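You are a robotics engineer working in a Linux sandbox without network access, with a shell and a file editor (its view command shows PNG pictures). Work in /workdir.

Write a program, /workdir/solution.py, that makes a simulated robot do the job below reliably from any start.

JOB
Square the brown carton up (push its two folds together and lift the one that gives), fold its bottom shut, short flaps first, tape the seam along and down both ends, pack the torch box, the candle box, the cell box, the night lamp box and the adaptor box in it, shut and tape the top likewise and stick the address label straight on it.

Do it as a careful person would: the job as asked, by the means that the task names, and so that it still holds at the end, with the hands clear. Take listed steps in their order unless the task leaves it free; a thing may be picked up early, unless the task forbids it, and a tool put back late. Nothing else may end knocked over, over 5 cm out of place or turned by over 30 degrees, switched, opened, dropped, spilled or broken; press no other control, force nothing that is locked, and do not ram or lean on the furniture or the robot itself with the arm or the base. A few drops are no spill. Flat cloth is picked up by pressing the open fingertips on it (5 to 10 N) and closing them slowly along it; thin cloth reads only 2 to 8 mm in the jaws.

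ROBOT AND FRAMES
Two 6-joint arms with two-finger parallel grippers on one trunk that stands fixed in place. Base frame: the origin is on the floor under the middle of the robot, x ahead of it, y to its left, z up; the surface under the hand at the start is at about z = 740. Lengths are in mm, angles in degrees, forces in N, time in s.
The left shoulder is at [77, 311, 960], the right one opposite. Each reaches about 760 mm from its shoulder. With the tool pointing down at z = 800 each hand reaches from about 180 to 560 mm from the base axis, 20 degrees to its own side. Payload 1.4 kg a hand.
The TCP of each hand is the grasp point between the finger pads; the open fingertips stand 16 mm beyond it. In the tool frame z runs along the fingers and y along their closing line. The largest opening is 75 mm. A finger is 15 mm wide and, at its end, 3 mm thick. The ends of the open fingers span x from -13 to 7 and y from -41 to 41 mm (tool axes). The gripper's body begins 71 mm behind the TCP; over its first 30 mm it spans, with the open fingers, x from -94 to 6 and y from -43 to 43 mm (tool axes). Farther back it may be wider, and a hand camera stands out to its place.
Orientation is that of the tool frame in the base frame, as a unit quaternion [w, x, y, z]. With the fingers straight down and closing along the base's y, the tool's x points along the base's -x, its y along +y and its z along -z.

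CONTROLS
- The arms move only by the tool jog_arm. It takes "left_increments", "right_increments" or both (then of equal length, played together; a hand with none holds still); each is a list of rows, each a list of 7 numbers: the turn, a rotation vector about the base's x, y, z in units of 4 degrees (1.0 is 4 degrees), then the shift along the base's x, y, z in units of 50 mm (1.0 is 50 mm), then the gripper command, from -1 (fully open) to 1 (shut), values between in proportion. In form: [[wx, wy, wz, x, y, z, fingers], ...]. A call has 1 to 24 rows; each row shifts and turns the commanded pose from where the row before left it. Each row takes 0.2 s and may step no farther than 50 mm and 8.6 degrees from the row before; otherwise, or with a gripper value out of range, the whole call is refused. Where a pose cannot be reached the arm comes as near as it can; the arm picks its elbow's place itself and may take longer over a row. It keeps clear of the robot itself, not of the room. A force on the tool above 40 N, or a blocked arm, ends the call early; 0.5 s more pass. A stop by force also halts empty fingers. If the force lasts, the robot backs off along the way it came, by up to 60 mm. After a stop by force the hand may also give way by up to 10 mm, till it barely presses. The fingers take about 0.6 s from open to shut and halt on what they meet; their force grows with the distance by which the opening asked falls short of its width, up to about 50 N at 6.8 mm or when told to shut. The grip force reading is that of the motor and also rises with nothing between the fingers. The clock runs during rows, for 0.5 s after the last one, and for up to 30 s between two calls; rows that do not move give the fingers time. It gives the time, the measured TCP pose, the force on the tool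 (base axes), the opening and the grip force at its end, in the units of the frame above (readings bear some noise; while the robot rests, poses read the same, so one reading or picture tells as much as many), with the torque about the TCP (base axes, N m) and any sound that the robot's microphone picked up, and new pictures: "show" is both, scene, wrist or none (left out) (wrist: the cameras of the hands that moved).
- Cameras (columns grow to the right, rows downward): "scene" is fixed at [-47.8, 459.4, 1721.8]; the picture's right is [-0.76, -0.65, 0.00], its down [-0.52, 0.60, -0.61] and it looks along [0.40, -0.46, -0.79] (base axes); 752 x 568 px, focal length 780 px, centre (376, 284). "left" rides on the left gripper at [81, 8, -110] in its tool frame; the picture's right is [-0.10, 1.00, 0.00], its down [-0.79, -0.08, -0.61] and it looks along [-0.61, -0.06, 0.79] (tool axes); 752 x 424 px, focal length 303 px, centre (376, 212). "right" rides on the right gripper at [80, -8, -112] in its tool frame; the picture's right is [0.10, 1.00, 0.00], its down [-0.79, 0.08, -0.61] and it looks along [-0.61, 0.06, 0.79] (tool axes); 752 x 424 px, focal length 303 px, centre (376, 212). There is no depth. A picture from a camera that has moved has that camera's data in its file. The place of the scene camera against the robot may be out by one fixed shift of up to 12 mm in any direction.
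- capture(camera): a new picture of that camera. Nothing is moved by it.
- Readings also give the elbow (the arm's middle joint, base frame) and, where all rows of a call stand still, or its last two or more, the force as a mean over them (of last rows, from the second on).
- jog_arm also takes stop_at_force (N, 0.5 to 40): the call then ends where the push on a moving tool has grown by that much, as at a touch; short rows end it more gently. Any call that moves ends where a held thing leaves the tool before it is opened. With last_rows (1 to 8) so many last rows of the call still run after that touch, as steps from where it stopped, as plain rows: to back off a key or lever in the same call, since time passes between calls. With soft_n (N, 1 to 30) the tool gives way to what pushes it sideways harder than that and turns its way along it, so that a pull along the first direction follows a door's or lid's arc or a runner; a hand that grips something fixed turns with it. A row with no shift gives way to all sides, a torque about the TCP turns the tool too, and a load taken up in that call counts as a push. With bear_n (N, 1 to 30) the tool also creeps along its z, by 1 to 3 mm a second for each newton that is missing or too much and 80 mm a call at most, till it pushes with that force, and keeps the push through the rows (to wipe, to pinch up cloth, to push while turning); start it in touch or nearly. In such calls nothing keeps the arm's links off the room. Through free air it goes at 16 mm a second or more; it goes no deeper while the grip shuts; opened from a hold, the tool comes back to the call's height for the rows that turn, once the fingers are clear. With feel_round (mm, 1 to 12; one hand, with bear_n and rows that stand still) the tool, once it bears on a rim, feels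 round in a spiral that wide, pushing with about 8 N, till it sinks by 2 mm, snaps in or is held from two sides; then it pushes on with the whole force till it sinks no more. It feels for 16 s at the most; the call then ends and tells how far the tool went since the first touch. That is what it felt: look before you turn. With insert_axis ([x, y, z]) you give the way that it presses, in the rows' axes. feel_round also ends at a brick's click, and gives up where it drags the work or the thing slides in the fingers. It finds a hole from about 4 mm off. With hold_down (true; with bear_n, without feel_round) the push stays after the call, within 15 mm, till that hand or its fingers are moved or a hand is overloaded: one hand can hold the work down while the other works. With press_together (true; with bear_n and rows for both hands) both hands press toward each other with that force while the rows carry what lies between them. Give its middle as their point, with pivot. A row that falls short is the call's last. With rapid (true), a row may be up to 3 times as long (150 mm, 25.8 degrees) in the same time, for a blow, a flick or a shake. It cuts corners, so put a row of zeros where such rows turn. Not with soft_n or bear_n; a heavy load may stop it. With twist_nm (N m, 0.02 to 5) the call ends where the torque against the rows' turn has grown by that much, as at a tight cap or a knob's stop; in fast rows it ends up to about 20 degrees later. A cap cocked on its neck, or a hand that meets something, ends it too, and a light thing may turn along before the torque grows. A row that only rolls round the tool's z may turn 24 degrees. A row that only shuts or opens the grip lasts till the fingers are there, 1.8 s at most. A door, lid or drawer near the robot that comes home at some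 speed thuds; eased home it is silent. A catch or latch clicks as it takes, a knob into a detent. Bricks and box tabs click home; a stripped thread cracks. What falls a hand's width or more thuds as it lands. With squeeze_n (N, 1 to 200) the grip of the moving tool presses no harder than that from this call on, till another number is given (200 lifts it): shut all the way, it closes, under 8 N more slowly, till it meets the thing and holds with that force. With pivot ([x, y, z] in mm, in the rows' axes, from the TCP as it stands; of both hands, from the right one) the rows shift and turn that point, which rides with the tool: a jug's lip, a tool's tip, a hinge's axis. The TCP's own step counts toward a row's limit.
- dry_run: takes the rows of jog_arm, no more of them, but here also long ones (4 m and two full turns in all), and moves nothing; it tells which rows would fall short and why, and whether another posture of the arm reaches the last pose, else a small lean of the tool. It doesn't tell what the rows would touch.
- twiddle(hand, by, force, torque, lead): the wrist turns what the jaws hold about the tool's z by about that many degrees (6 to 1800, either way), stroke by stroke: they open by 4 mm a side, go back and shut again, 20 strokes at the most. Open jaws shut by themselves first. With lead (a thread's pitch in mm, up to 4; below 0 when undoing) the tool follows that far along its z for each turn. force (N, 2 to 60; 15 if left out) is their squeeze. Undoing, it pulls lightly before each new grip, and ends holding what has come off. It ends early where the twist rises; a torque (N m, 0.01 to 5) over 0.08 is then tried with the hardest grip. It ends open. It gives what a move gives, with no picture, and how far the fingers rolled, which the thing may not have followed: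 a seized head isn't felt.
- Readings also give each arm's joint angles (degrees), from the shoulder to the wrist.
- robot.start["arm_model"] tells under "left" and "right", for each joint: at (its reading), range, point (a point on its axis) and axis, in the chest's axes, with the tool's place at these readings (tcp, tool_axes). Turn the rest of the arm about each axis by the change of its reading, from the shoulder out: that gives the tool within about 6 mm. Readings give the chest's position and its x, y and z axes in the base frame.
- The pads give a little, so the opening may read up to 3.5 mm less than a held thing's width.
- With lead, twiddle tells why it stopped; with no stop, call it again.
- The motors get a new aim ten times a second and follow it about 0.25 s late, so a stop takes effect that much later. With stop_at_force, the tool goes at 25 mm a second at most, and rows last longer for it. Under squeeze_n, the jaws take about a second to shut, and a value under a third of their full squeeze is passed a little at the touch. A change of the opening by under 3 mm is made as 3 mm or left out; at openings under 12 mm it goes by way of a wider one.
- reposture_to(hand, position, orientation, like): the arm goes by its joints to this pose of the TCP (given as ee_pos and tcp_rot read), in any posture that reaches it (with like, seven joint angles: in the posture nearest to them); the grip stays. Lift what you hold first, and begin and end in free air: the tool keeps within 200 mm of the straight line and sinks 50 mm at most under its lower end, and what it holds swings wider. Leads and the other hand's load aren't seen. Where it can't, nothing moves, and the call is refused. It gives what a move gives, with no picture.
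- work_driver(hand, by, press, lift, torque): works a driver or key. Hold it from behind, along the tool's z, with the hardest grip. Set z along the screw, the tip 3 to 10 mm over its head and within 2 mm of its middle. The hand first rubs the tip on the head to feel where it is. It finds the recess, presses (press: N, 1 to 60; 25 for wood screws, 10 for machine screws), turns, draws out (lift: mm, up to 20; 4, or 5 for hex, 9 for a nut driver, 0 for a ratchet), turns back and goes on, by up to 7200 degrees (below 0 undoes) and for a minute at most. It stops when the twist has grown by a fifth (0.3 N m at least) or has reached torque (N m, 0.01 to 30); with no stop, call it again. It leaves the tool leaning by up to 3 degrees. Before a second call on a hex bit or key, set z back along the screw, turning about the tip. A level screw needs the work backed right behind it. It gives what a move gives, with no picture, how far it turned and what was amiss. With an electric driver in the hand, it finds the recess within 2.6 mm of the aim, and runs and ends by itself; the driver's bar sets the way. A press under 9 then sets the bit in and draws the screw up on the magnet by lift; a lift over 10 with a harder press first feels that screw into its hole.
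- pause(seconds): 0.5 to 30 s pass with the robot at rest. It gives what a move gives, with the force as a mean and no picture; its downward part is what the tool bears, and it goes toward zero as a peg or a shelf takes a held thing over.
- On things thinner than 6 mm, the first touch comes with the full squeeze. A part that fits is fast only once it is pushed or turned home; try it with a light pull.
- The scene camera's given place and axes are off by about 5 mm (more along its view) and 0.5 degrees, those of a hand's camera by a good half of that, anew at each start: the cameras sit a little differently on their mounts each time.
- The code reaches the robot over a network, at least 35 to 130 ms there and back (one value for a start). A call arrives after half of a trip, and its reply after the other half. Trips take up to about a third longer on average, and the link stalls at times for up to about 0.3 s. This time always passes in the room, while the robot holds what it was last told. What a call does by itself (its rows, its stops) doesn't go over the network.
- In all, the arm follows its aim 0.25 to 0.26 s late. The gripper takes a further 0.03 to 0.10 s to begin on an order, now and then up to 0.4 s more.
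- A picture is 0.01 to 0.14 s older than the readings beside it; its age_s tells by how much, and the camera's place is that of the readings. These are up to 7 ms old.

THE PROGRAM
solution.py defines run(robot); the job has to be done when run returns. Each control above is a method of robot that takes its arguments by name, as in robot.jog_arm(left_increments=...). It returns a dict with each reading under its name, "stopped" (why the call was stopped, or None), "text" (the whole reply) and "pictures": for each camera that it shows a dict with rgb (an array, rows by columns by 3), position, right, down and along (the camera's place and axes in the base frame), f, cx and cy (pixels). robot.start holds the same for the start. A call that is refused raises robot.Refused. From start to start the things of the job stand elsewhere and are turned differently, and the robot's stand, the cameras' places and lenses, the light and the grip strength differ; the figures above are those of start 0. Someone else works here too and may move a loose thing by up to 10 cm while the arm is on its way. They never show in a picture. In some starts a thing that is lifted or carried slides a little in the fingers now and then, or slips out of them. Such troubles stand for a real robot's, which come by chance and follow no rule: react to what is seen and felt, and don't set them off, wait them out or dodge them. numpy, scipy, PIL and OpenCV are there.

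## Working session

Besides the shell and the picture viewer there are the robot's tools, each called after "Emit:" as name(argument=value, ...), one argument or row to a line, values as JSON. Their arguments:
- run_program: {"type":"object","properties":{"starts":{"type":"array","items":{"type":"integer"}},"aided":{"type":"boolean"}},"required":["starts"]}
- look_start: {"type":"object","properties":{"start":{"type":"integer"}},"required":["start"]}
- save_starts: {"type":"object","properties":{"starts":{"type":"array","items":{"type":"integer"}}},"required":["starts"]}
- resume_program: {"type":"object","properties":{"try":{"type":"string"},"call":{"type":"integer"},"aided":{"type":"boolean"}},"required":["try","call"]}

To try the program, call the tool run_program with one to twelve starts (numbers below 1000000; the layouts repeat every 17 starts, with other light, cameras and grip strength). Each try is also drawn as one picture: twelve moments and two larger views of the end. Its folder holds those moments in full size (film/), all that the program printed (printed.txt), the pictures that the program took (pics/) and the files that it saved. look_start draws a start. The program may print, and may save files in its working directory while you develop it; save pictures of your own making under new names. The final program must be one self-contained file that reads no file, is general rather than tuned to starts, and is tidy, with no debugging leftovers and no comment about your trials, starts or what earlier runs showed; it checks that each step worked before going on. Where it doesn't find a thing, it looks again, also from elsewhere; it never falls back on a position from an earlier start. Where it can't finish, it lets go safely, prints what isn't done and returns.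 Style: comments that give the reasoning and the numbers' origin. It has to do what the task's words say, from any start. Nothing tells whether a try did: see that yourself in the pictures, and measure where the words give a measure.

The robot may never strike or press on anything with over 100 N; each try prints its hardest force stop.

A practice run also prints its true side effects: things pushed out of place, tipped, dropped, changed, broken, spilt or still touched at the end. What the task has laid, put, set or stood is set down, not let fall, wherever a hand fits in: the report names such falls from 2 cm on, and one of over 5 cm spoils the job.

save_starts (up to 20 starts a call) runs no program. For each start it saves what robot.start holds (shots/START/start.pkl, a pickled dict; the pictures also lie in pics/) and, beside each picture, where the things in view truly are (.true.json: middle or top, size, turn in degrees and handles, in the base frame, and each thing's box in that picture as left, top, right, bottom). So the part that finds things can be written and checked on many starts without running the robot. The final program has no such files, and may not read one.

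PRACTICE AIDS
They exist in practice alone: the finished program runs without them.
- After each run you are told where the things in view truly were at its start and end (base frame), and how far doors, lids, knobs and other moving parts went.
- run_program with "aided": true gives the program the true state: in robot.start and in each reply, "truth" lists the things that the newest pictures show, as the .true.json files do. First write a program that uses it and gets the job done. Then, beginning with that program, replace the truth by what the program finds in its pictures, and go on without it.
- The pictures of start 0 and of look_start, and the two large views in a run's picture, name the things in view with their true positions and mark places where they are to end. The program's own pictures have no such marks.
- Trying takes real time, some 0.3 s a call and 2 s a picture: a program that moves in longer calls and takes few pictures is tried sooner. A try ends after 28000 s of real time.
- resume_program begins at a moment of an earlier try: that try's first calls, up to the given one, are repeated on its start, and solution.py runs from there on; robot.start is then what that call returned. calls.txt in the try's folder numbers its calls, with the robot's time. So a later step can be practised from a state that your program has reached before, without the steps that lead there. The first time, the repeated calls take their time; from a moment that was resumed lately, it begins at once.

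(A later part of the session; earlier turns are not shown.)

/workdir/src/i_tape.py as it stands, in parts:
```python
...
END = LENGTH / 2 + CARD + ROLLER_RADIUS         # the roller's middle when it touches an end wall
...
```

Emit:
run_program(
  starts=[5,14,16,1],
  aided=true,
)

```text
start 5: the program ran to its end; ended at 272 s after 176 calls; force stops 0; side effects: none; picture: runs/045_start5/film.png
truly, at the start (base frame, mm): brown carton middle [410.0, 35.0, 742.0], turned -90.0 degrees; torch box middle [402.0, 399.0, 759.0], turned -8.0 degrees; brown carton inside top [365.0, 35.0, 818.0], turned -90.0 degrees; candle box middle [284.0, 288.0, 755.0], turned 93.0 degrees; cell box middle [648.0, 256.0, 752.0], turned -21.0 degrees; night lamp box middle [490.0, 240.0, 760.0], turned -4.0 degrees; adaptor box middle [606.0, 55.0, 760.0], turned -100.0 degrees; address label middle [630.0, -210.0, 815.0], turned -90.0 degrees; brown carton back bottom flap middle [321.0, -115.0, 751.0], turned to 0.0 degrees (shut 90.0, open 0.0); brown carton front bottom flap middle [321.0, 35.0, 742.0], turned to 0.0 degrees (shut 90.0, open 0.0); brown carton left bottom flap middle [325.0, 70.0, 748.0], turned to 0.0 degrees (shut 90.0, open 0.0); brown carton back wall middle [410.0, -115.0, 751.0], turned to 178.0 degrees (shut 90.0, open 0.0); brown carton left wall middle [410.0, 70.0, 748.0], turned to 2.0 degrees (shut 90.0, open 0.0); brown carton back top flap middle [499.0, -115.0, 751.0], turned to 0.0 degrees (shut 90.0, open 0.0); brown carton front top flap middle [499.0, 35.0, 742.0], turned to 0.0 degrees (shut 90.0, open 0.0); brown carton left top flap middle [495.0, 70.0, 748.0], turned to 0.0 degrees (shut 90.0, open 0.0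)
truly, at the end (base frame, mm): brown carton middle [405.0, -107.0, 866.0], turned 9.0 degrees; torch box middle [402.0, 399.0, 759.0], turned -8.0 degrees; brown carton inside top [393.0, -31.0, 911.0], turned 9.0 degrees; candle box middle [284.0, 288.0, 755.0], turned 93.0 degrees; cell box middle [648.0, 256.0, 752.0], turned -21.0 degrees; night lamp box middle [490.0, 240.0, 760.0], turned -4.0 degrees; adaptor box middle [609.0, 70.0, 760.0], turned -95.0 degrees; address label middle [630.0, -210.0, 815.0], turned -90.0 degrees; brown carton front bottom flap middle [405.0, -107.0, 955.0], turned to -0.9 degrees (shut 90.0, open 0.0); brown carton left bottom flap middle [348.0, -68.0, 951.0], turned to 1.4 degrees (shut 90.0, open 0.0); red tape gun middle [439.0, -351.0, 769.0], turned 2.0 degrees; leaking battery middle [375.0, 530.0, 771.0], turned -90.0 degrees; brown carton left wall middle [347.0, -67.0, 866.0], turned to 36.7 degrees (shut 90.0, open 0.0); lantern hood middle [455.0, 680.0, 874.0], turned -90.0 degrees; brown carton front top flap middle [405.0, -107.0, 778.0], turned to -0.7 degrees (shut 90.0, open 0.0); scrap tray middle [525.0, 515.0, 755.0], turned -93.0 degrees
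truly, parts that move: brown carton back bottom flap turns from 90 (shut) to 0 (open) degrees: 0 at the start, -15.8 to 2 on the way, -2.7 at the end; brown carton front bottom flap turns from 90 (shut) to 0 (open) degrees: 0 at the start, -1.7 to 0.4 on the way, -0.9 at the end; brown carton left bottom flap turns from 90 (shut) to 0 (open) degrees: 0 at the start, 0 to 7.3 on the way, 1.4 at the end; brown carton back wall turns from 90 (shut) to 0 (open) degrees: 178 at the start, 45 to 178 on the way, 143.3 at the end; brown carton left wall turns from 90 (shut) to 0 (open) degrees: 2 at the start, 2 to 91.6 on the way, 36.7 at the end; brown carton back top flap turns from 90 (shut) to 0 (open) degrees: 0 at the start, -2.8 to 0 on the way, -0.4 at the end; brown carton front top flap turns from 90 (shut) to 0 (open) degrees: 0 at the start, -0.7 to 1.6 on the way, -0.7 at the end; brown carton left top flap turns from 90 (shut) to 0 (open) degrees: 0 at the start, 0 to 0 on the way, -0 at the end

start 14: the program ran to its end; ended at 305 s after 199 calls; force stops 0; side effects: none; picture: runs/045_start14/film.png
truly, at the start (base frame, mm): brown carton middle [402.0, -146.0, 742.0], turned -76.0 degrees; torch box middle [368.0, 253.0, 759.0], turned -65.0 degrees; brown carton inside top [359.0, -157.0, 818.0], turned -76.0 degrees; candle box middle [340.0, 99.0, 755.0], turned -108.0 degrees; cell box middle [467.0, 59.0, 752.0], turned 74.0 degrees; night lamp box middle [583.0, 125.0, 760.0], turned -64.0 degrees; adaptor box middle [621.0, -159.0, 760.0], turned 144.0 degrees; address label middle [704.0, -354.0, 815.0], turned -98.0 degrees; lantern hood middle [505.0, 530.0, 874.0], turned -90.0 degrees; lantern globe middle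 [505.0, 530.0, 834.0], turned -90.0 degrees; reflector middle [505.0, 530.0, 820.0], turned -90.0 degrees; lamp unit middle [505.0, 530.0, 821.0], turned -90.0 degrees; leaking battery middle [425.0, 380.0, 771.0], turned -90.0 degrees; screw collar middle [505.0, 530.0, 797.0], turned -90.0 degrees; brown carton back bottom flap middle [352.0, -313.0, 751.0], turned to 0.0 degrees (shut 90.0, open 0.0); brown carton front bottom flap middle [316.0, -168.0, 742.0], turned to 0.0 degrees (shut 90.0, open 0.0)
truly, at the end (base frame, mm): brown carton middle [479.0, -43.0, 742.0], turned -102.0 degrees; torch box middle [368.0, 253.0, 759.0], turned -65.0 degrees; brown carton inside top [435.0, -33.0, 818.0], turned -102.0 degrees; night lamp box middle [583.0, 125.0, 760.0], turned -64.0 degrees; adaptor box middle [489.0, 139.0, 760.0], turned -173.0 degrees; address label middle [704.0, -354.0, 815.0], turned -98.0 degrees; lantern hood middle [505.0, 530.0, 874.0], turned -90.0 degrees; leaking battery middle [425.0, 380.0, 771.0], turned -90.0 degrees; lantern globe middle [505.0, 530.0, 834.0], turned -90.0 degrees; brown carton back bottom flap middle [366.0, -144.0, 831.0], turned to 0.2 degrees (shut 90.0, open 0.0); brown carton right bottom flap middle [359.0, -194.0, 785.0], turned to -0.0 degrees (shut 90.0, open 0.0); brown carton back wall middle [453.0, -163.0, 831.0], turned to 145.3 degrees (shut 90.0, open 0.0); brown carton right wall middle [442.0, -212.0, 785.0], turned to 34.7 degrees (shut 90.0, open 0.0); screw collar middle [505.0, 530.0, 797.0], turned -90.0 degrees; brown carton back top flap middle [539.0, -182.0, 831.0], turned to 0.0 degrees (shut 90.0, open 0.0); brown carton right top flap middle [525.0, -230.0, 785.0], turned to -0.0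 degrees (shut 90.0, open 0.0)
truly, parts that move: brown carton back bottom flap turns from 90 (shut) to 0 (open) degrees: 0 at the start, 0 to 0.2 on the way, 0.2 at the end; brown carton front bottom flap turns from 90 (shut) to 0 (open) degrees: 0 at the start, -0.1 to 0.2 on the way, 0.2 at the end; brown carton left bottom flap turns from 90 (shut) to 0 (open) degrees: 0 at the start, 0 to 0 on the way, 0 at the end; brown carton back wall turns from 90 (shut) to 0 (open) degrees: 178 at the start, 90.6 to 178 on the way, 145.3 at the end; brown carton left wall turns from 90 (shut) to 0 (open) degrees: 2 at the start, 2 to 89.4 on the way, 34.7 at the end; brown carton back top flap turns from 90 (shut) to 0 (open) degrees: 0 at the start, 0 to 0 on the way, 0 at the end; brown carton front top flap turns from 90 (shut) to 0 (open) degrees: 0 at the start, 0 to 0.3 on the way, 0.3 at the end; brown carton left top flap turns from 90 (shut) to 0 (open) degrees: 0 at the start, 0 to 0 on the way, 0 at the end

start 16: the program ran to its end; ended at 268 s after 171 calls; force stops 0; side effects: none; picture: runs/045_start16/film.png
truly, at the start (base frame, mm): brown carton middle [510.0, -115.0, 742.0], turned -90.0 degrees; torch box middle [398.0, 259.0, 759.0], turned 34.0 degrees; brown carton inside top [465.0, -115.0, 818.0], turned -90.0 degrees; candle box middle [586.0, 135.0, 755.0], turned -74.0 degrees; cell box middle [710.0, 148.0, 752.0], turned -31.0 degrees; night lamp box middle [556.0, 259.0, 760.0], turned 3.0 degrees; adaptor box middle [691.0, -37.0, 760.0], turned -101.0 degrees; address label middle [730.0, -360.0, 815.0], turned -90.0 degrees; leaking battery middle [475.0, 380.0, 771.0], turned -90.0 degrees; red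 tape gun middle [539.0, -501.0, 769.0], turned 2.0 degrees; lantern hood middle [555.0, 530.0, 874.0], turned -90.0 degrees; lantern globe middle [555.0, 530.0, 834.0], turned -90.0 degrees; brown carton right bottom flap middle [425.0, -300.0, 744.0], turned to -0.0 degrees (shut 90.0, open 0.0); reflector middle [555.0, 530.0, 820.0], turned -90.0 degrees; lamp unit middle [555.0, 530.0, 821.0], turned -90.0 degrees; screw collar middle [555.0, 530.0, 797.0], turned -90.0 degrees
truly, at the end (base frame, mm): brown carton middle [507.0, 9.0, 742.0], turned -89.0 degrees; torch box middle [398.0, 259.0, 759.0], turned 34.0 degrees; brown carton inside top [463.0, 8.0, 818.0], turned -89.0 degrees; candle box middle [592.0, 189.0, 755.0], turned -77.0 degrees; cell box middle [710.0, 148.0, 752.0], turned -31.0 degrees; night lamp box middle [554.0, 273.0, 760.0], turned 13.0 degrees; adaptor box middle [465.0, 193.0, 760.0], turned -10.0 degrees; address label middle [730.0, -360.0, 815.0], turned -90.0 degrees; leaking battery middle [475.0, 380.0, 771.0], turned -90.0 degrees; brown carton back bottom flap middle [420.0, -130.0, 805.0], turned to 0.7 degrees (shut 90.0, open 0.0); brown carton right bottom flap middle [424.0, -172.0, 772.0], turned to -0.1 degrees (shut 90.0, open 0.0); brown carton back wall middle [509.0, -129.0, 805.0], turned to 156.5 degrees (shut 90.0, open 0.0); red tape gun middle [539.0, -501.0, 769.0], turned 2.0 degrees; brown carton right wall middle [509.0, -171.0, 772.0], turned to 23.5 degrees (shut 90.0, open 0.0)
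truly, parts that move: brown carton right bottom flap turns from 90 (shut) to 0 (open) degrees: -0 at the start, -0.1 to -0 on the way, -0.1 at the end; brown carton back bottom flap turns from 90 (shut) to 0 (open) degrees: 0 at the start, 0 to 0.7 on the way, 0.7 at the end; brown carton back wall turns from 90 (shut) to 0 (open) degrees: 178 at the start, 110.8 to 178 on the way, 156.5 at the end; brown carton back top flap turns from 90 (shut) to 0 (open) degrees: 0 at the start, 0 to 0 on the way, 0 at the end; brown carton front bottom flap turns from 90 (shut) to 0 (open) degrees: 0 at the start, -0.1 to 0.2 on the way, 0.1 at the end; brown carton left bottom flap turns from 90 (shut) to 0 (open) degrees: 0 at the start, 0 to 0 on the way, 0 at the end; brown carton left wall turns from 90 (shut) to 0 (open) degrees: 2 at the start, 2 to 69.3 on the way, 23.5 at the end; brown carton left top flap turns from 90 (shut) to 0 (open) degrees: 0 at the start, 0 to 0.5 on the way, 0.5 at the end

start 1: the program ran to its end; ended at 115 s after 64 calls; force stops 0; side effects: none; picture: runs/045_start1/film.png
truly, at the start (base frame, mm): brown carton middle [285.0, -4.0, 742.0], turned -91.0 degrees; torch box middle [236.0, 354.0, 759.0], turned -23.0 degrees; brown carton inside top [241.0, -4.0, 818.0], turned -91.0 degrees; candle box middle [294.0, 196.0, 755.0], turned -8.0 degrees; cell box middle [460.0, 220.0, 752.0], turned -161.0 degrees; night lamp box middle [463.0, 332.0, 760.0], turned -158.0 degrees; adaptor box middle [513.0, 43.0, 760.0], turned 20.0 degrees; address label middle [503.0, -177.0, 815.0], turned -105.0 degrees; brown carton left wall middle [286.0, 31.0, 748.0], turned to 2.0 degrees (shut 90.0, open 0.0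); brown carton back wall middle [283.0, -154.0, 751.0], turned to 178.0 degrees (shut 90.0, open 0.0); brown carton front bottom flap middle [196.0, -3.0, 742.0], turned to 0.0 degrees (shut 90.0, open 0.0); brown carton left bottom flap middle [201.0, 32.0, 748.0], turned to 0.0 degrees (shut 90.0, open 0.0); brown carton back bottom flap middle [194.0, -153.0, 751.0], turned to 0.0 degrees (shut 90.0, open 0.0); brown carton front top flap middle [374.0, -5.0, 742.0], turned to 0.0 degrees (shut 90.0, open 0.0); brown carton left top flap middle [371.0, 30.0, 748.0], turned to 0.0 degrees (shut 90.0, open 0.0); brown carton back top flap middle [372.0, -155.0, 751.0], turned to 0.0 degrees (shut 90.0, open 0.0)
truly, at the end (base frame, mm): brown carton middle [285.0, -4.0, 742.0], turned -91.0 degrees; torch box middle [236.0, 354.0, 759.0], turned -23.0 degrees; brown carton inside top [241.0, -4.0, 818.0], turned -91.0 degrees; candle box middle [294.0, 196.0, 755.0], turned -8.0 degrees; cell box middle [460.0, 220.0, 752.0], turned -161.0 degrees; night lamp box middle [463.0, 332.0, 760.0], turned -158.0 degrees; adaptor box middle [513.0, 43.0, 760.0], turned 20.0 degrees; address label middle [503.0, -177.0, 815.0], turned -105.0 degrees; red tape gun middle [350.0, -390.0, 769.0], turned 5.0 degrees; scrap tray middle [425.0, 515.0, 755.0], turned -93.0 degrees; brown carton back top flap middle [372.0, -155.0, 751.0], turned to 0.0 degrees (shut 90.0, open 0.0); brown carton back wall middle [283.0, -154.0, 751.0], turned to 178.0 degrees (shut 90.0, open 0.0); label feeder middle [528.0, -184.0, 777.0], turned -105.0 degrees; brown carton back bottom flap middle [194.0, -153.0, 751.0], turned to 0.0 degrees (shut 90.0, open 0.0)
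truly, parts that move: brown carton left wall turns from 90 (shut) to 0 (open) degrees: 2 at the start, 2 to 2 on the way, 2 at the end; brown carton back wall turns from 90 (shut) to 0 (open) degrees: 178 at the start, 178 to 178 on the way, 178 at the end; brown carton front bottom flap turns from 90 (shut) to 0 (open) degrees: 0 at the start, 0 to 0 on the way, 0 at the end; brown carton left bottom flap turns from 90 (shut) to 0 (open) degrees: 0 at the start, 0 to 0 on the way, 0 at the end; brown carton back bottom flap turns from 90 (shut) to 0 (open) degrees: 0 at the start, 0 to 0 on the way, 0 at the end; brown carton front top flap turns from 90 (shut) to 0 (open) degrees: 0 at the start, 0 to 0 on the way, 0 at the end; brown carton left top flap turns from 90 (shut) to 0 (open) degrees: 0 at the start, 0 to 0 on the way, 0 at the end; brown carton back top flap turns from 90 (shut) to 0 (open) degrees: 0 at the start, 0 to 0 on the way, 0 at the end
```

```bash
cd /workdir; cat > dev/o.sh <<'E'
#!/bin/bash
# dev/o.sh 45.5 [from-step [to-step]] : compact log
r=$(printf %03d ${1%.*})_start${1#*.}
awk -v a="${2:-0}" -v b="${3:-99}" '/^== [0-9]/{p=($2>=a && $2<=b)} p||/^END/' /workdir/runs/$r/out.txt | grep -v -e '^  view' -e 'why[ |]*$' | sed -E 's/ +/ /g; s/\[ /[/g; s/\. / /g; s/\.\]/]/g; s/\.0\b//g; s/ tilt 0//' | awk '{ if ($1 ~ /^#/) printf "%s", $0; else printf "\n%s", $0 }' | cut -c1-${W:-190}; echo
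E
chmod +x dev/o.sh; dev/o.sh 45.5 | head -75
```

```text
== 0 squaring the carton call 43 t=61 cpu=16
 see #48 carton 0.96 [416 -42 746] -90.3 c 1.7 [0 0 0 0] err [1 -0 -0] | [410, 35, 742] yaw -90 lw=2 rw=2
 plan stand the carton [433.3 -13.7 -34.2] risk 0.04
 plan square up [17.1 -2.6 20.6 34.2 16.2 -40.9] risk 0.04
 slid [-125.7 21.1 5.3]
 pin 0.5 7 -0.4 2.9 #60 [410, 35, 742] yaw -90 lw=2 rw=2
 13 [7.8 -9.2 -2.8] [-124.2 23.3 3.1] #66 [412, 41, 742] yaw -89 lw=7 rw=7
 25 [11.5 -6.6 -3.3] [-123.4 24.4 3.3] #68 [414, 44, 742] yaw -88 lw=21 rw=21
 36 [6.9 -0.9 -1 ] [-123.4 24.4 3.3] #70 [414, 44, 742] yaw -88 bbf=2 lw=34 rw=34
 see #78 carton 0.94 [421 -30 758] -87.9 c 10.8 [0 0 0 0] err [-0 2 -0] | [414, 44, 742] yaw -88 lw=11 rw=11
 plan square up [10.8 -7.5 0 34.1 3 -19.5] risk 0.01
 22.4 [-0.1 4.8 6.4] [-19.4 117.3 0.8] #87 [415, 52, 742] yaw -88 lw=24 rw=24
 34 [0.4 3.4 4 ] [-19.3 118 0.8] #89 [415, 52, 742] yaw -88 lw=34 rw=34
 45.6 [1.1 1.8 3.4] [-19.2 118.3 1.2] #91 [416, 51, 742] yaw -88 lw=46 rw=46
 57.2 [1.6 0.9 -0.2] [-19.3 118.6 1.4] #93 [416, 51, 743] yaw -88 lw=56 rw=56
 68.8 [0.8 0.1 -8.8] [-18.8 120.3 1.2] #95 [415, 53, 746] yaw -88 tilt 1 lw=60 rw=60
 80.4 [2.4 0.3 -16.6] [-18.5 121.4 0.9] #97 [416, 54, 746] yaw -88 tilt 1 lw=66 rw=66
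 92 [1.8 -1.2 2.9] [-18.1 122.1 1 ] #99 [416, 56, 744] yaw -88 tilt 1 lw=92 rw=92
 107 [1.8 -2.3 1.9] [-64.5 330.9 342.2] #103 [415, 56, 742] yaw -87 lw=90 rw=105
 122 [3.1 -2.7 2.1] [-64.5 331 342.2] #105 [415, 57, 742] yaw -87 lw=90 rw=121
 135 [0.3 4.1 -4.5] [-64.5 331 342.3] #107 [414, 43, 742] yaw -87 lw=90 rw=135
 see #114 carton 0.97 [418 43 818] -87.3 c 90.1 [0 2 -0 3] err [-1 -1 -1] | [414, 46, 742] yaw -87 lw=90 rw=90
== 1 standing it up call 114 t=166 cpu=20
 plan stand the carton [435.9 -14.8 -34.5] risk 0.03
 plan carry the carton [-62.6 -32 0.7 21.5 22 ] risk 0.12
 by left 1
 see #128 carton 0.96 [435 -14 865] -34.9 c 83.8 [-1 -2 2 3] err [1 -1 -1] | [379, -70, 866] yaw -35 tilt 90 lw=84 rw=84
== 2 folding its bottom call 128 t=197 cpu=23
 plan fold the flaps [51.9 14.4 -13.1 -0.1 -166.7 2.7 26.7 13.3 36 20.1 130.9 2.2] risk 0.47
 6 l [0 1 -5] 4 r [-7 -2 -7] 2
 20 l [2 1 -12] 4.7 r [1 -1 -10] 2.3
 40 l [-3 4 -10] 3.9 r [4 1 -8] 3.4
 60 l [-2 1 -4] 3.4 r [-4 -1 -1] 2.4
 80 l [-1 0 -4] 3.1 r [1 -2 -4] 2.6
 100 l [4 1 -7] 4.4 r [5 0 -10] 4
 120 l [20 5 -11] 10 r [10 0 -18] 6.9
 135 l [13 5 -27] 10 r [-8 1 -26] 4.6
 150 l [12 5 -36] 10 r [-6 8 -27] 2.9
 >> 143 stopped in row 1 (left hand): the arm was blocked (hand on something outside); the commanded pose is now the measured one
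!! TROUBLE stopped in row 1 (left hand): the arm was blocked (hand on something outside); the commanded pose is now the measured one #146 [365, -31, 867] yaw 12 tilt 91 bbf=-3 btf=-3 ftf=2 l
 see #155 carton 0.26 [447 -61 867] -6.4 c 71.9 [170 5 150 6] err [6 -22 1] | [405, -107, 866] yaw 9 tilt 90 bbf=-3 btf=-3 lw=37 rw=34
 see #160 carton 0.41 [458 -106 865] -19.9 c 64.6 [140 -7 153 13] err [-5 -51 -2] | [405, -107, 866] yaw 9 tilt 90 bbf=-3 btf=-3 lw=37 rw=34
 see #165 carton 0.38 [418 -121 864] -147.1 c 71.1 [142 -20 146 0] err [-11 62 -3] | [405, -107, 866] yaw 9 tilt 90 bbf=-3 lw=37 rw=37
 see #170 carton 0.30 [681 -245 867] 1.2 c 82.2 [150 8 146 -17] err [280 -59 1] | [405, -107, 866] yaw 9 tilt 90 bbf=-3 lw=37 rw=37
!! TROUBLE the carton can't be found #171 [405, -107, 866] yaw 9 tilt 90 bbf=-3 lw=37 rw=37 #176 [405, -107, 866] yaw 9 tilt 90 bbf=-3 lw=37 rw=37
END 2 folding its bottom: the carton can't be found
```

```bash
cd /workdir; W=150 dev/o.sh 45.14 | head -42; W=150 dev/o.sh 45.16 | sed -n 8,30p; dev/o.sh 45.1; grep -E 'table|board' runs/045_start1/out.txt; cat dev/e18.py; grep -n "def fold" -A22 dev/t0.py
```

```text
== 0 squaring the carton call 43 t=61 cpu=16
 see #48 carton 0.95 [424 -220 746] -75.7 c 1.6 [0 0 0 0] err [-1 -2 -0] | [402, -146, 742] yaw -76 lw=2
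 plan square up [18.1 1.8 16.5 32.4 9.5 -32.2 35.5 -31.7 -21 ] risk 0.16
 plan stand the carton [476.6 -24.6 -31.3] risk 0.44
 plan reach the cell box [-1.4 10 0.3 -0 498.5 216.7 2.1] risk 0.07
 by left 0
 see #52 cell box 0.89 [472 62 752] -105.5 err [1 2 0] 0.3
 width 48
 plan reach the adaptor box [-9.4 37 -0 3.8 486.8 137.8 3.3] risk 0.35
 by right 0
 see #67 adaptor box 0.89 [626 -155 760] -35.3 err [0 2 0] 0.4
 width 50.9
 plan slide the carton [-17.6 -35.2 19.9 1.5 12.7 0.5] risk 0.04
 see #92 carton 0.94 [440 -242 747] -101.4 c 2.8 [0 0 0 0] err [-0 -0 -0] | [450, -169, 742] yaw -101 lw=2 rw=2
 plan stand the carton [475.5 -28.4 -31.1] risk 0.15
 plan square up [17 -2.7 20.7 35.9 1.7 -34.5] risk 0.01
 slid [-124.8 20.7 6.8]
 pin 1.6 7 -0.1 2.7 #104 [450, -169, 742] yaw -101 lw=2 rw=2
 13 [6.5 -10.9 -5 ] [-125.2 21.3 2.8] #110 [453, -166, 742] yaw -101 lw=6 rw=6
 25 [9.7 -11.5 -9.9] [-124.4 22.1 2.6] #112 [454, -164, 742] yaw -100 lw=17 rw=17
 36 [12.4 -11.7 -13.4] [-124.2 22.8 2.6] #114 [455, -163, 742] yaw -99 lw=28 rw=28
 see #122 carton 0.92 [448 -232 758] -99.1 c 11.2 [0 0 0 0] err [-1 1 -0] | [455, -162, 742] yaw -99 lw=10 rw=10
 plan square up [11 2 0 34.9 3.5 -20.2] risk 0.01
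 22.8 [-1.6 4.8 5.1] [-18.4 116.4 2.4] #131 [458, -156, 742] yaw -100 lw=24 rw=24
 34.3 [-0.6 3.3 3.4] [-18 117 2.5] #133 [458, -156, 742] yaw -99 lw=35 rw=35
 45.8 [0.2 1.9 2.2] [-18.4 117.9 2.7] #135 [458, -157, 742] yaw -99 lw=46 rw=46
 57.4 [-0 2.4 -2.3] [-18 118.5 2.8] #137 [458, -157, 742] yaw -99 lw=56 rw=56
 68.9 [0.8 0.9 -8.7] [-18 119.9 2.5] #139 [459, -155, 745] yaw -99 tilt 1 lw=61 rw=61
 80.5 [0.2 0.4 -15.7] [-17.8 120.6 2.7] #141 [458, -154, 747] yaw -99 tilt 1 lw=68 rw=68
 92 [1.8 -0.8 -1.5] [-17.8 121.7 1.8] #143 [459, -153, 744] yaw -99 tilt 1 lw=89 rw=89
 107 [-6.8 19.6 -3.1] [-191 511.5 339.6] #147 [479, -43, 742] yaw -102 lw=50 rw=50
 see #153 carton 0.51 [461 -86 801] -101.9 c 50.2 [0 0 0 0] err [-13 2 -0] | [479, -43, 742] yaw -102 lw=35 rw=35
 see #158 carton 0.42 [472 -85 803] -103.1 c 52.6 [0 0 0 0] err [-1 1 -0] | [479, -43, 742] yaw -102 lw=35 rw=35
 see #163 carton 0.36 [490 -94 811] -10.6 c 65 [0 0 0 0] err [-25 -46 -0] | [479, -43, 742] yaw -102 lw=35 rw=35
 see #168 carton 0.40 [456 -99 813] 171.9 c 68.5 [0 0 0 0] err [-1 -61 -0] | [479, -43, 742] yaw -102 lw=35 rw=35
!! TROUBLE the carton can't be found #169 [479, -43, 742] yaw -102 lw=35 rw=35
 see #178 carton 0.49 [471 -84 805] -102 c 54.6 [0 0 0 0] err [-4 -0 -0] | [479, -43, 742] yaw -102 lw=35 rw=35
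 see #183 carton 0.46 [462 -91 815] 169 c 73.1 [0 0 0 0] err [-0 -54 -0] | [479, -43, 742] yaw -102 lw=35 rw=35
 see #188 carton 0.30 [508 -2 809] -10.7 c 61.2 [0 0 0 0] err [-11 46 -0] | [479, -43, 742] yaw -102 lw=35 rw=35
 see #193 carton 0.42 [428 -134 815] 78.1 c 71.7 [0 0 0 0] err [-61 -115 -0] | [479, -43, 742] yaw -102 lw=35 rw=35
!! TROUBLE the carton can't be found #194 [479, -43, 742] yaw -102 lw=35 rw=35 #199 [479, -43, 742] yaw -102 lw=35 rw=35
 see #52 adaptor box 0.92 [704 -37 760] -11.7 err [0 1 0] -0.5
 width 66.8
 plan square up [17 -2.5 20.4 34.1 15.9 -40.1] risk 0.03
 slid [-124.8 19.9 8.1]
 pin 2.4 7 0.2 2.6 #73 [510, -115, 742] yaw -90 lw=2
 13 [1.2 -12.9 -6.6] [-124.1 21.9 4.1] #79 [511, -113, 742] yaw -89 lw=6
 25 [7.4 -13.8 -6.2] [-123.1 22.6 4.1] #81 [513, -110, 742] yaw -89 lw=19
 36 [3.6 -4.7 -4.3] [-123 22.8 4 ] #83 [513, -110, 742] yaw -88 lw=34 rw=34
 see #91 carton 0.97 [526 -184 757] -88.6 c 10.2 [0 0 0 0] err [-2 -0 -0] | [513, -110, 742] yaw -88 lw=10 rw=10
 plan square up [15.9 6.3 0 34 8.8 -18 ] risk 0.02
 21.9 [-1.2 5.4 4.4] [-19.9 119.5 4 ] #103 [515, -103, 742] yaw -89 lw=22 rw=22
 33.6 [-0 3.6 1.9] [-19.6 120.2 4 ] #105 [515, -103, 742] yaw -89 lw=33 rw=33
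 45.3 [1.7 1.7 2.5] [-19.1 120.5 3.9] #107 [516, -104, 742] yaw -88 lw=45 rw=45
 56.9 [2.6 1.2 -1.6] [-19.5 121.5 4.1] #109 [516, -104, 742] yaw -88 lw=55 rw=55
 68.6 [2 1.1 -11.6] [-19 123.4 3.8] #111 [515, -102, 745] yaw -89 tilt 1 lw=59 rw=59
 80.3 [6.3 0.9 -21.8] [-18.5 124.6 3.2] #113 [516, -101, 746] yaw -88 tilt 2 lw=64 rw=64
 92 [14.9 0 -31.3] [-18.5 125.6 2.1] #115 [519, -98, 747] yaw -86 tilt 3 lw=69 rw=69
 107 [-8 22.8 -1.8] [-176.2 495.8 341.4] #119 [507, 10, 747] yaw -90 tilt 3 lw=59 rw=44
 see #125 carton 0.39 [500 -8 815] -89.4 c 73.4 [0 0 0 0] err [-20 5 -0] | [507, 9, 742] yaw -89 lw=24 rw=24
 see #130 carton 0.40 [517 -87 806] -179.2 c 55.9 [0 0 0 0] err [40 -94 -0] | [507, 9, 742] yaw -89 lw=24 rw=24
 see #135 carton 0.35 [527 -2 816] 0.5 c 74.1 [0 0 0 0] err [-14 -11 -0] | [507, 9, 742] yaw -89 lw=24 rw=24
 see #140 carton 0.30 [504 -5 811] -176.7 c 63.7 [0 0 0 0] err [17 -12 -0] | [507, 9, 742] yaw -89 lw=24 rw=24
!! TROUBLE the carton can't be found #141 [507, 9, 742] yaw -89 lw=24 rw=24

== 0 squaring the carton call 43 t=63 cpu=16
 see #48 carton 0.76 [287 -80 745] -90.6 c 1.2 [0 0 0 0] err [-2 -0 -0] | [285, -4, 742] yaw -91 lw=2 rw=2
 plan square up [17 13.5 -20 25 45 -42 81.6 140 18.7] risk 51.16
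 why | finger:4 | refusal3:-0 | | palm:1 squaring_risk10:9 crowding4:-16
!! TROUBLE no room to square up #49 [285, -4, 742] yaw -91 lw=2 rw=2
 see #58 carton 0.78 [286 -80 747] -91.2 c 2.6 [0 0 0 0] err [-2 -0 -0] | [285, -4, 742] yaw -91 lw=2 rw=2
 plan square up [17 12.7 -20 24 45 -42 80.7 140 19.8] risk 51.20
 why | finger:1 | refusal3:0 | | palm:2 squaring_risk10:10 crowding4:-16
!! TROUBLE no room to square up #59 [285, -4, 742] yaw -91 lw=2 rw=2 #64 [285, -4, 742] yaw -91 lw=2 rw=2
END 0 squaring the carton: no room to square up

   see #43 table 0.63 [269. -45. 740.] -1.4
   see #43 board 0.85 [693. 152. 873.] -3.2
def run(robot):
    x = X(robot);anchor(x)
    A=rz(83);c=np.array([386,4,917.])
    W=lambda a,b,z: c+A@[a,b,z]
    RR=tool(A@[.35,-.12,-.9],x=A@[-1,0,0]);RL=tool(A@[-.35,-.12,-.9],x=A@[1,0,0])
    def arc(s,t,F,r=60):
        at=np.array((np.interp(t,[100,120],[-13,7]),0,16))
        t=np.radians(t);n=np.array([-s*np.cos(t),0,-np.sin(t)])
        return tip(W(*(np.array([s*(110-r*np.sin(t)),0,-4+r*np.cos(t)])-3.5*n)),RL if s>0 else RR,at),A@n*F,at
    def fold(ts,*a,**k): servo(x,[dict(right=arc(-1,t,*a),left=arc(1,t,*a)) for t in ts],log=True,**k);'show' in k and brief(x)
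    fold((50,),0);fold((75,100),3);fold((120,135,150),4,48,show='scene');robot.pause(seconds=8);fold((150,),4,48,show='scene')
    del x.I;fold((120,90,50),0,50,show='scene')
    x.go(right=(x.cmd['right'][0]+[0,-20,90],x.cmd['right'][1]),left=[(x.cmd['left'][0]+[0,20,90],x.cmd['left'][1])])
    x.go(left=jpath(x,'left',tip([400,200,1020],rz(-30)@ry(-40)@DOWN)))
    G=lambda z:(W(0,77,z),A@ry(-30)@DOWN)
    x.go(right=jpath(x,'right',G(115)),gr=40);x.go(right=G(62));x.go(gr=0,hold=3,tag='pinch');x.go(right=G(100))
    A=rz(12);c=np.array([410,-100,917.])
    x.go(right=jpath(x,'right',G(100)));x.go(right=G(60),v=40);x.go(gr=40,hold=3);x.go(right=G(115),show='scene');T=brief(x)
    if abs(T['brown carton']['yaw']+168)<10: A=rz(T['brown carton']['yaw']+180);c=np.array(T['brown carton']['centre'])+A@[0,-77,51]
    RR=A@rx(25)@ry(-15)@DOWN;RL=A@rx(-30)@ry(-15)@DOWN;at=np.array((-3,0,16))
    def arc(s,t,F,r=55,out=6.5):
        t=np.radians(t);n=np.array([0,-s*np.cos(t),-np.sin(t)])
        return tip(W(*(np.array([0,s*(75-r*np.sin(t)),r*np.cos(t)])-out*n)),RL if s>0 else RR,at),A@n*F,at
    x.go(right=jpath(x,'right',arc(-1,0,0,110,40)[0]),left=jpath(x,'left',arc(1,0,0,110,40)[0]),gr=0);del x.I
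    fold((0,),0,64,30);fold((0,),0,64);fold((7,15,25,40),5,64,show='scene');fold((55,70,80,88),5,58,show='both');robot.pause(seconds=8)
    del x.I;fold((70,45),0,show='both')
    fold((30,),0,90,40)
    x.save()
24:    def fold(s,sides,angles,radii,hold,v=True):
25-        c=s.things['carton'];others=s.blocks('carton')
26-        def tool(side,row,t,r,out=0):
27-            f=c.flap(side,angle=t);R=c.wall(side)@ry(row[...,0])@rx(row[...,1])@rz(row[...,2])@DOWN
28-            return touching(R,place(f,(CARD+out,0,r)),-f[:3,0])
29-        def risk(rows):
30-            tot=0
31-            for t,r,out in [(angles[0],radii[0],20)]+[(t,r,0) for t,r in zip(angles,radii)][:1:-3]:
32-                k=c.folded(sides.values(),t);T=[(sd,UPPER) for sd in sides.values()]
33-                tot=tot+s.risk({h:tool(sd,rows[:,3*i:3*i+3],t,r,out)[0] for i,(h,sd) in enumerate(sides.items())},0,others+k.blocks(T),[k.panel(*p) for p in T])
34-            return tot
35-        row=s.choose(risk,[15,-40,-180]*2,[50,40,180]*2,'fold',1200,12);rows={h:row[3*i:3*i+3] for i,h in enumerate(sides)}
36-        at=lambda t,r,out=0:{h:tool(sd,rows[h],t,r,out)[0] for h,sd in sides.items()}
37-        for h,p in at(angles[0],radii[0],25).items(): s.travel(h,p,opening=0)
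38-        s.settle(at(angles[0],radii[0],3),2.5)
39-        F={h:4. for h in sides}
40-        for t,r in zip(angles,radii):
41-            P={}
42-            for h,sd in sides.items():
43-                f=c.flap(sd,angle=t);P[h]=(rotate(f,(-F[h],0,-np.interp(t,(20,50),(2,0)))),tool(sd,rows[h],t,r)[1])
44-            s.move(at(t,r),P,speed=60);o=[]
45-            for h,sd in sides.items():
46-                e=place(inverse(c.flap(sd,angle=t))@s.arm[h].pose,P[h][1])-(CARD,0,r);F[h]=np.clip(F[h]+.3*e[0],2,10);o+=[h[0],e,F[h]]
```

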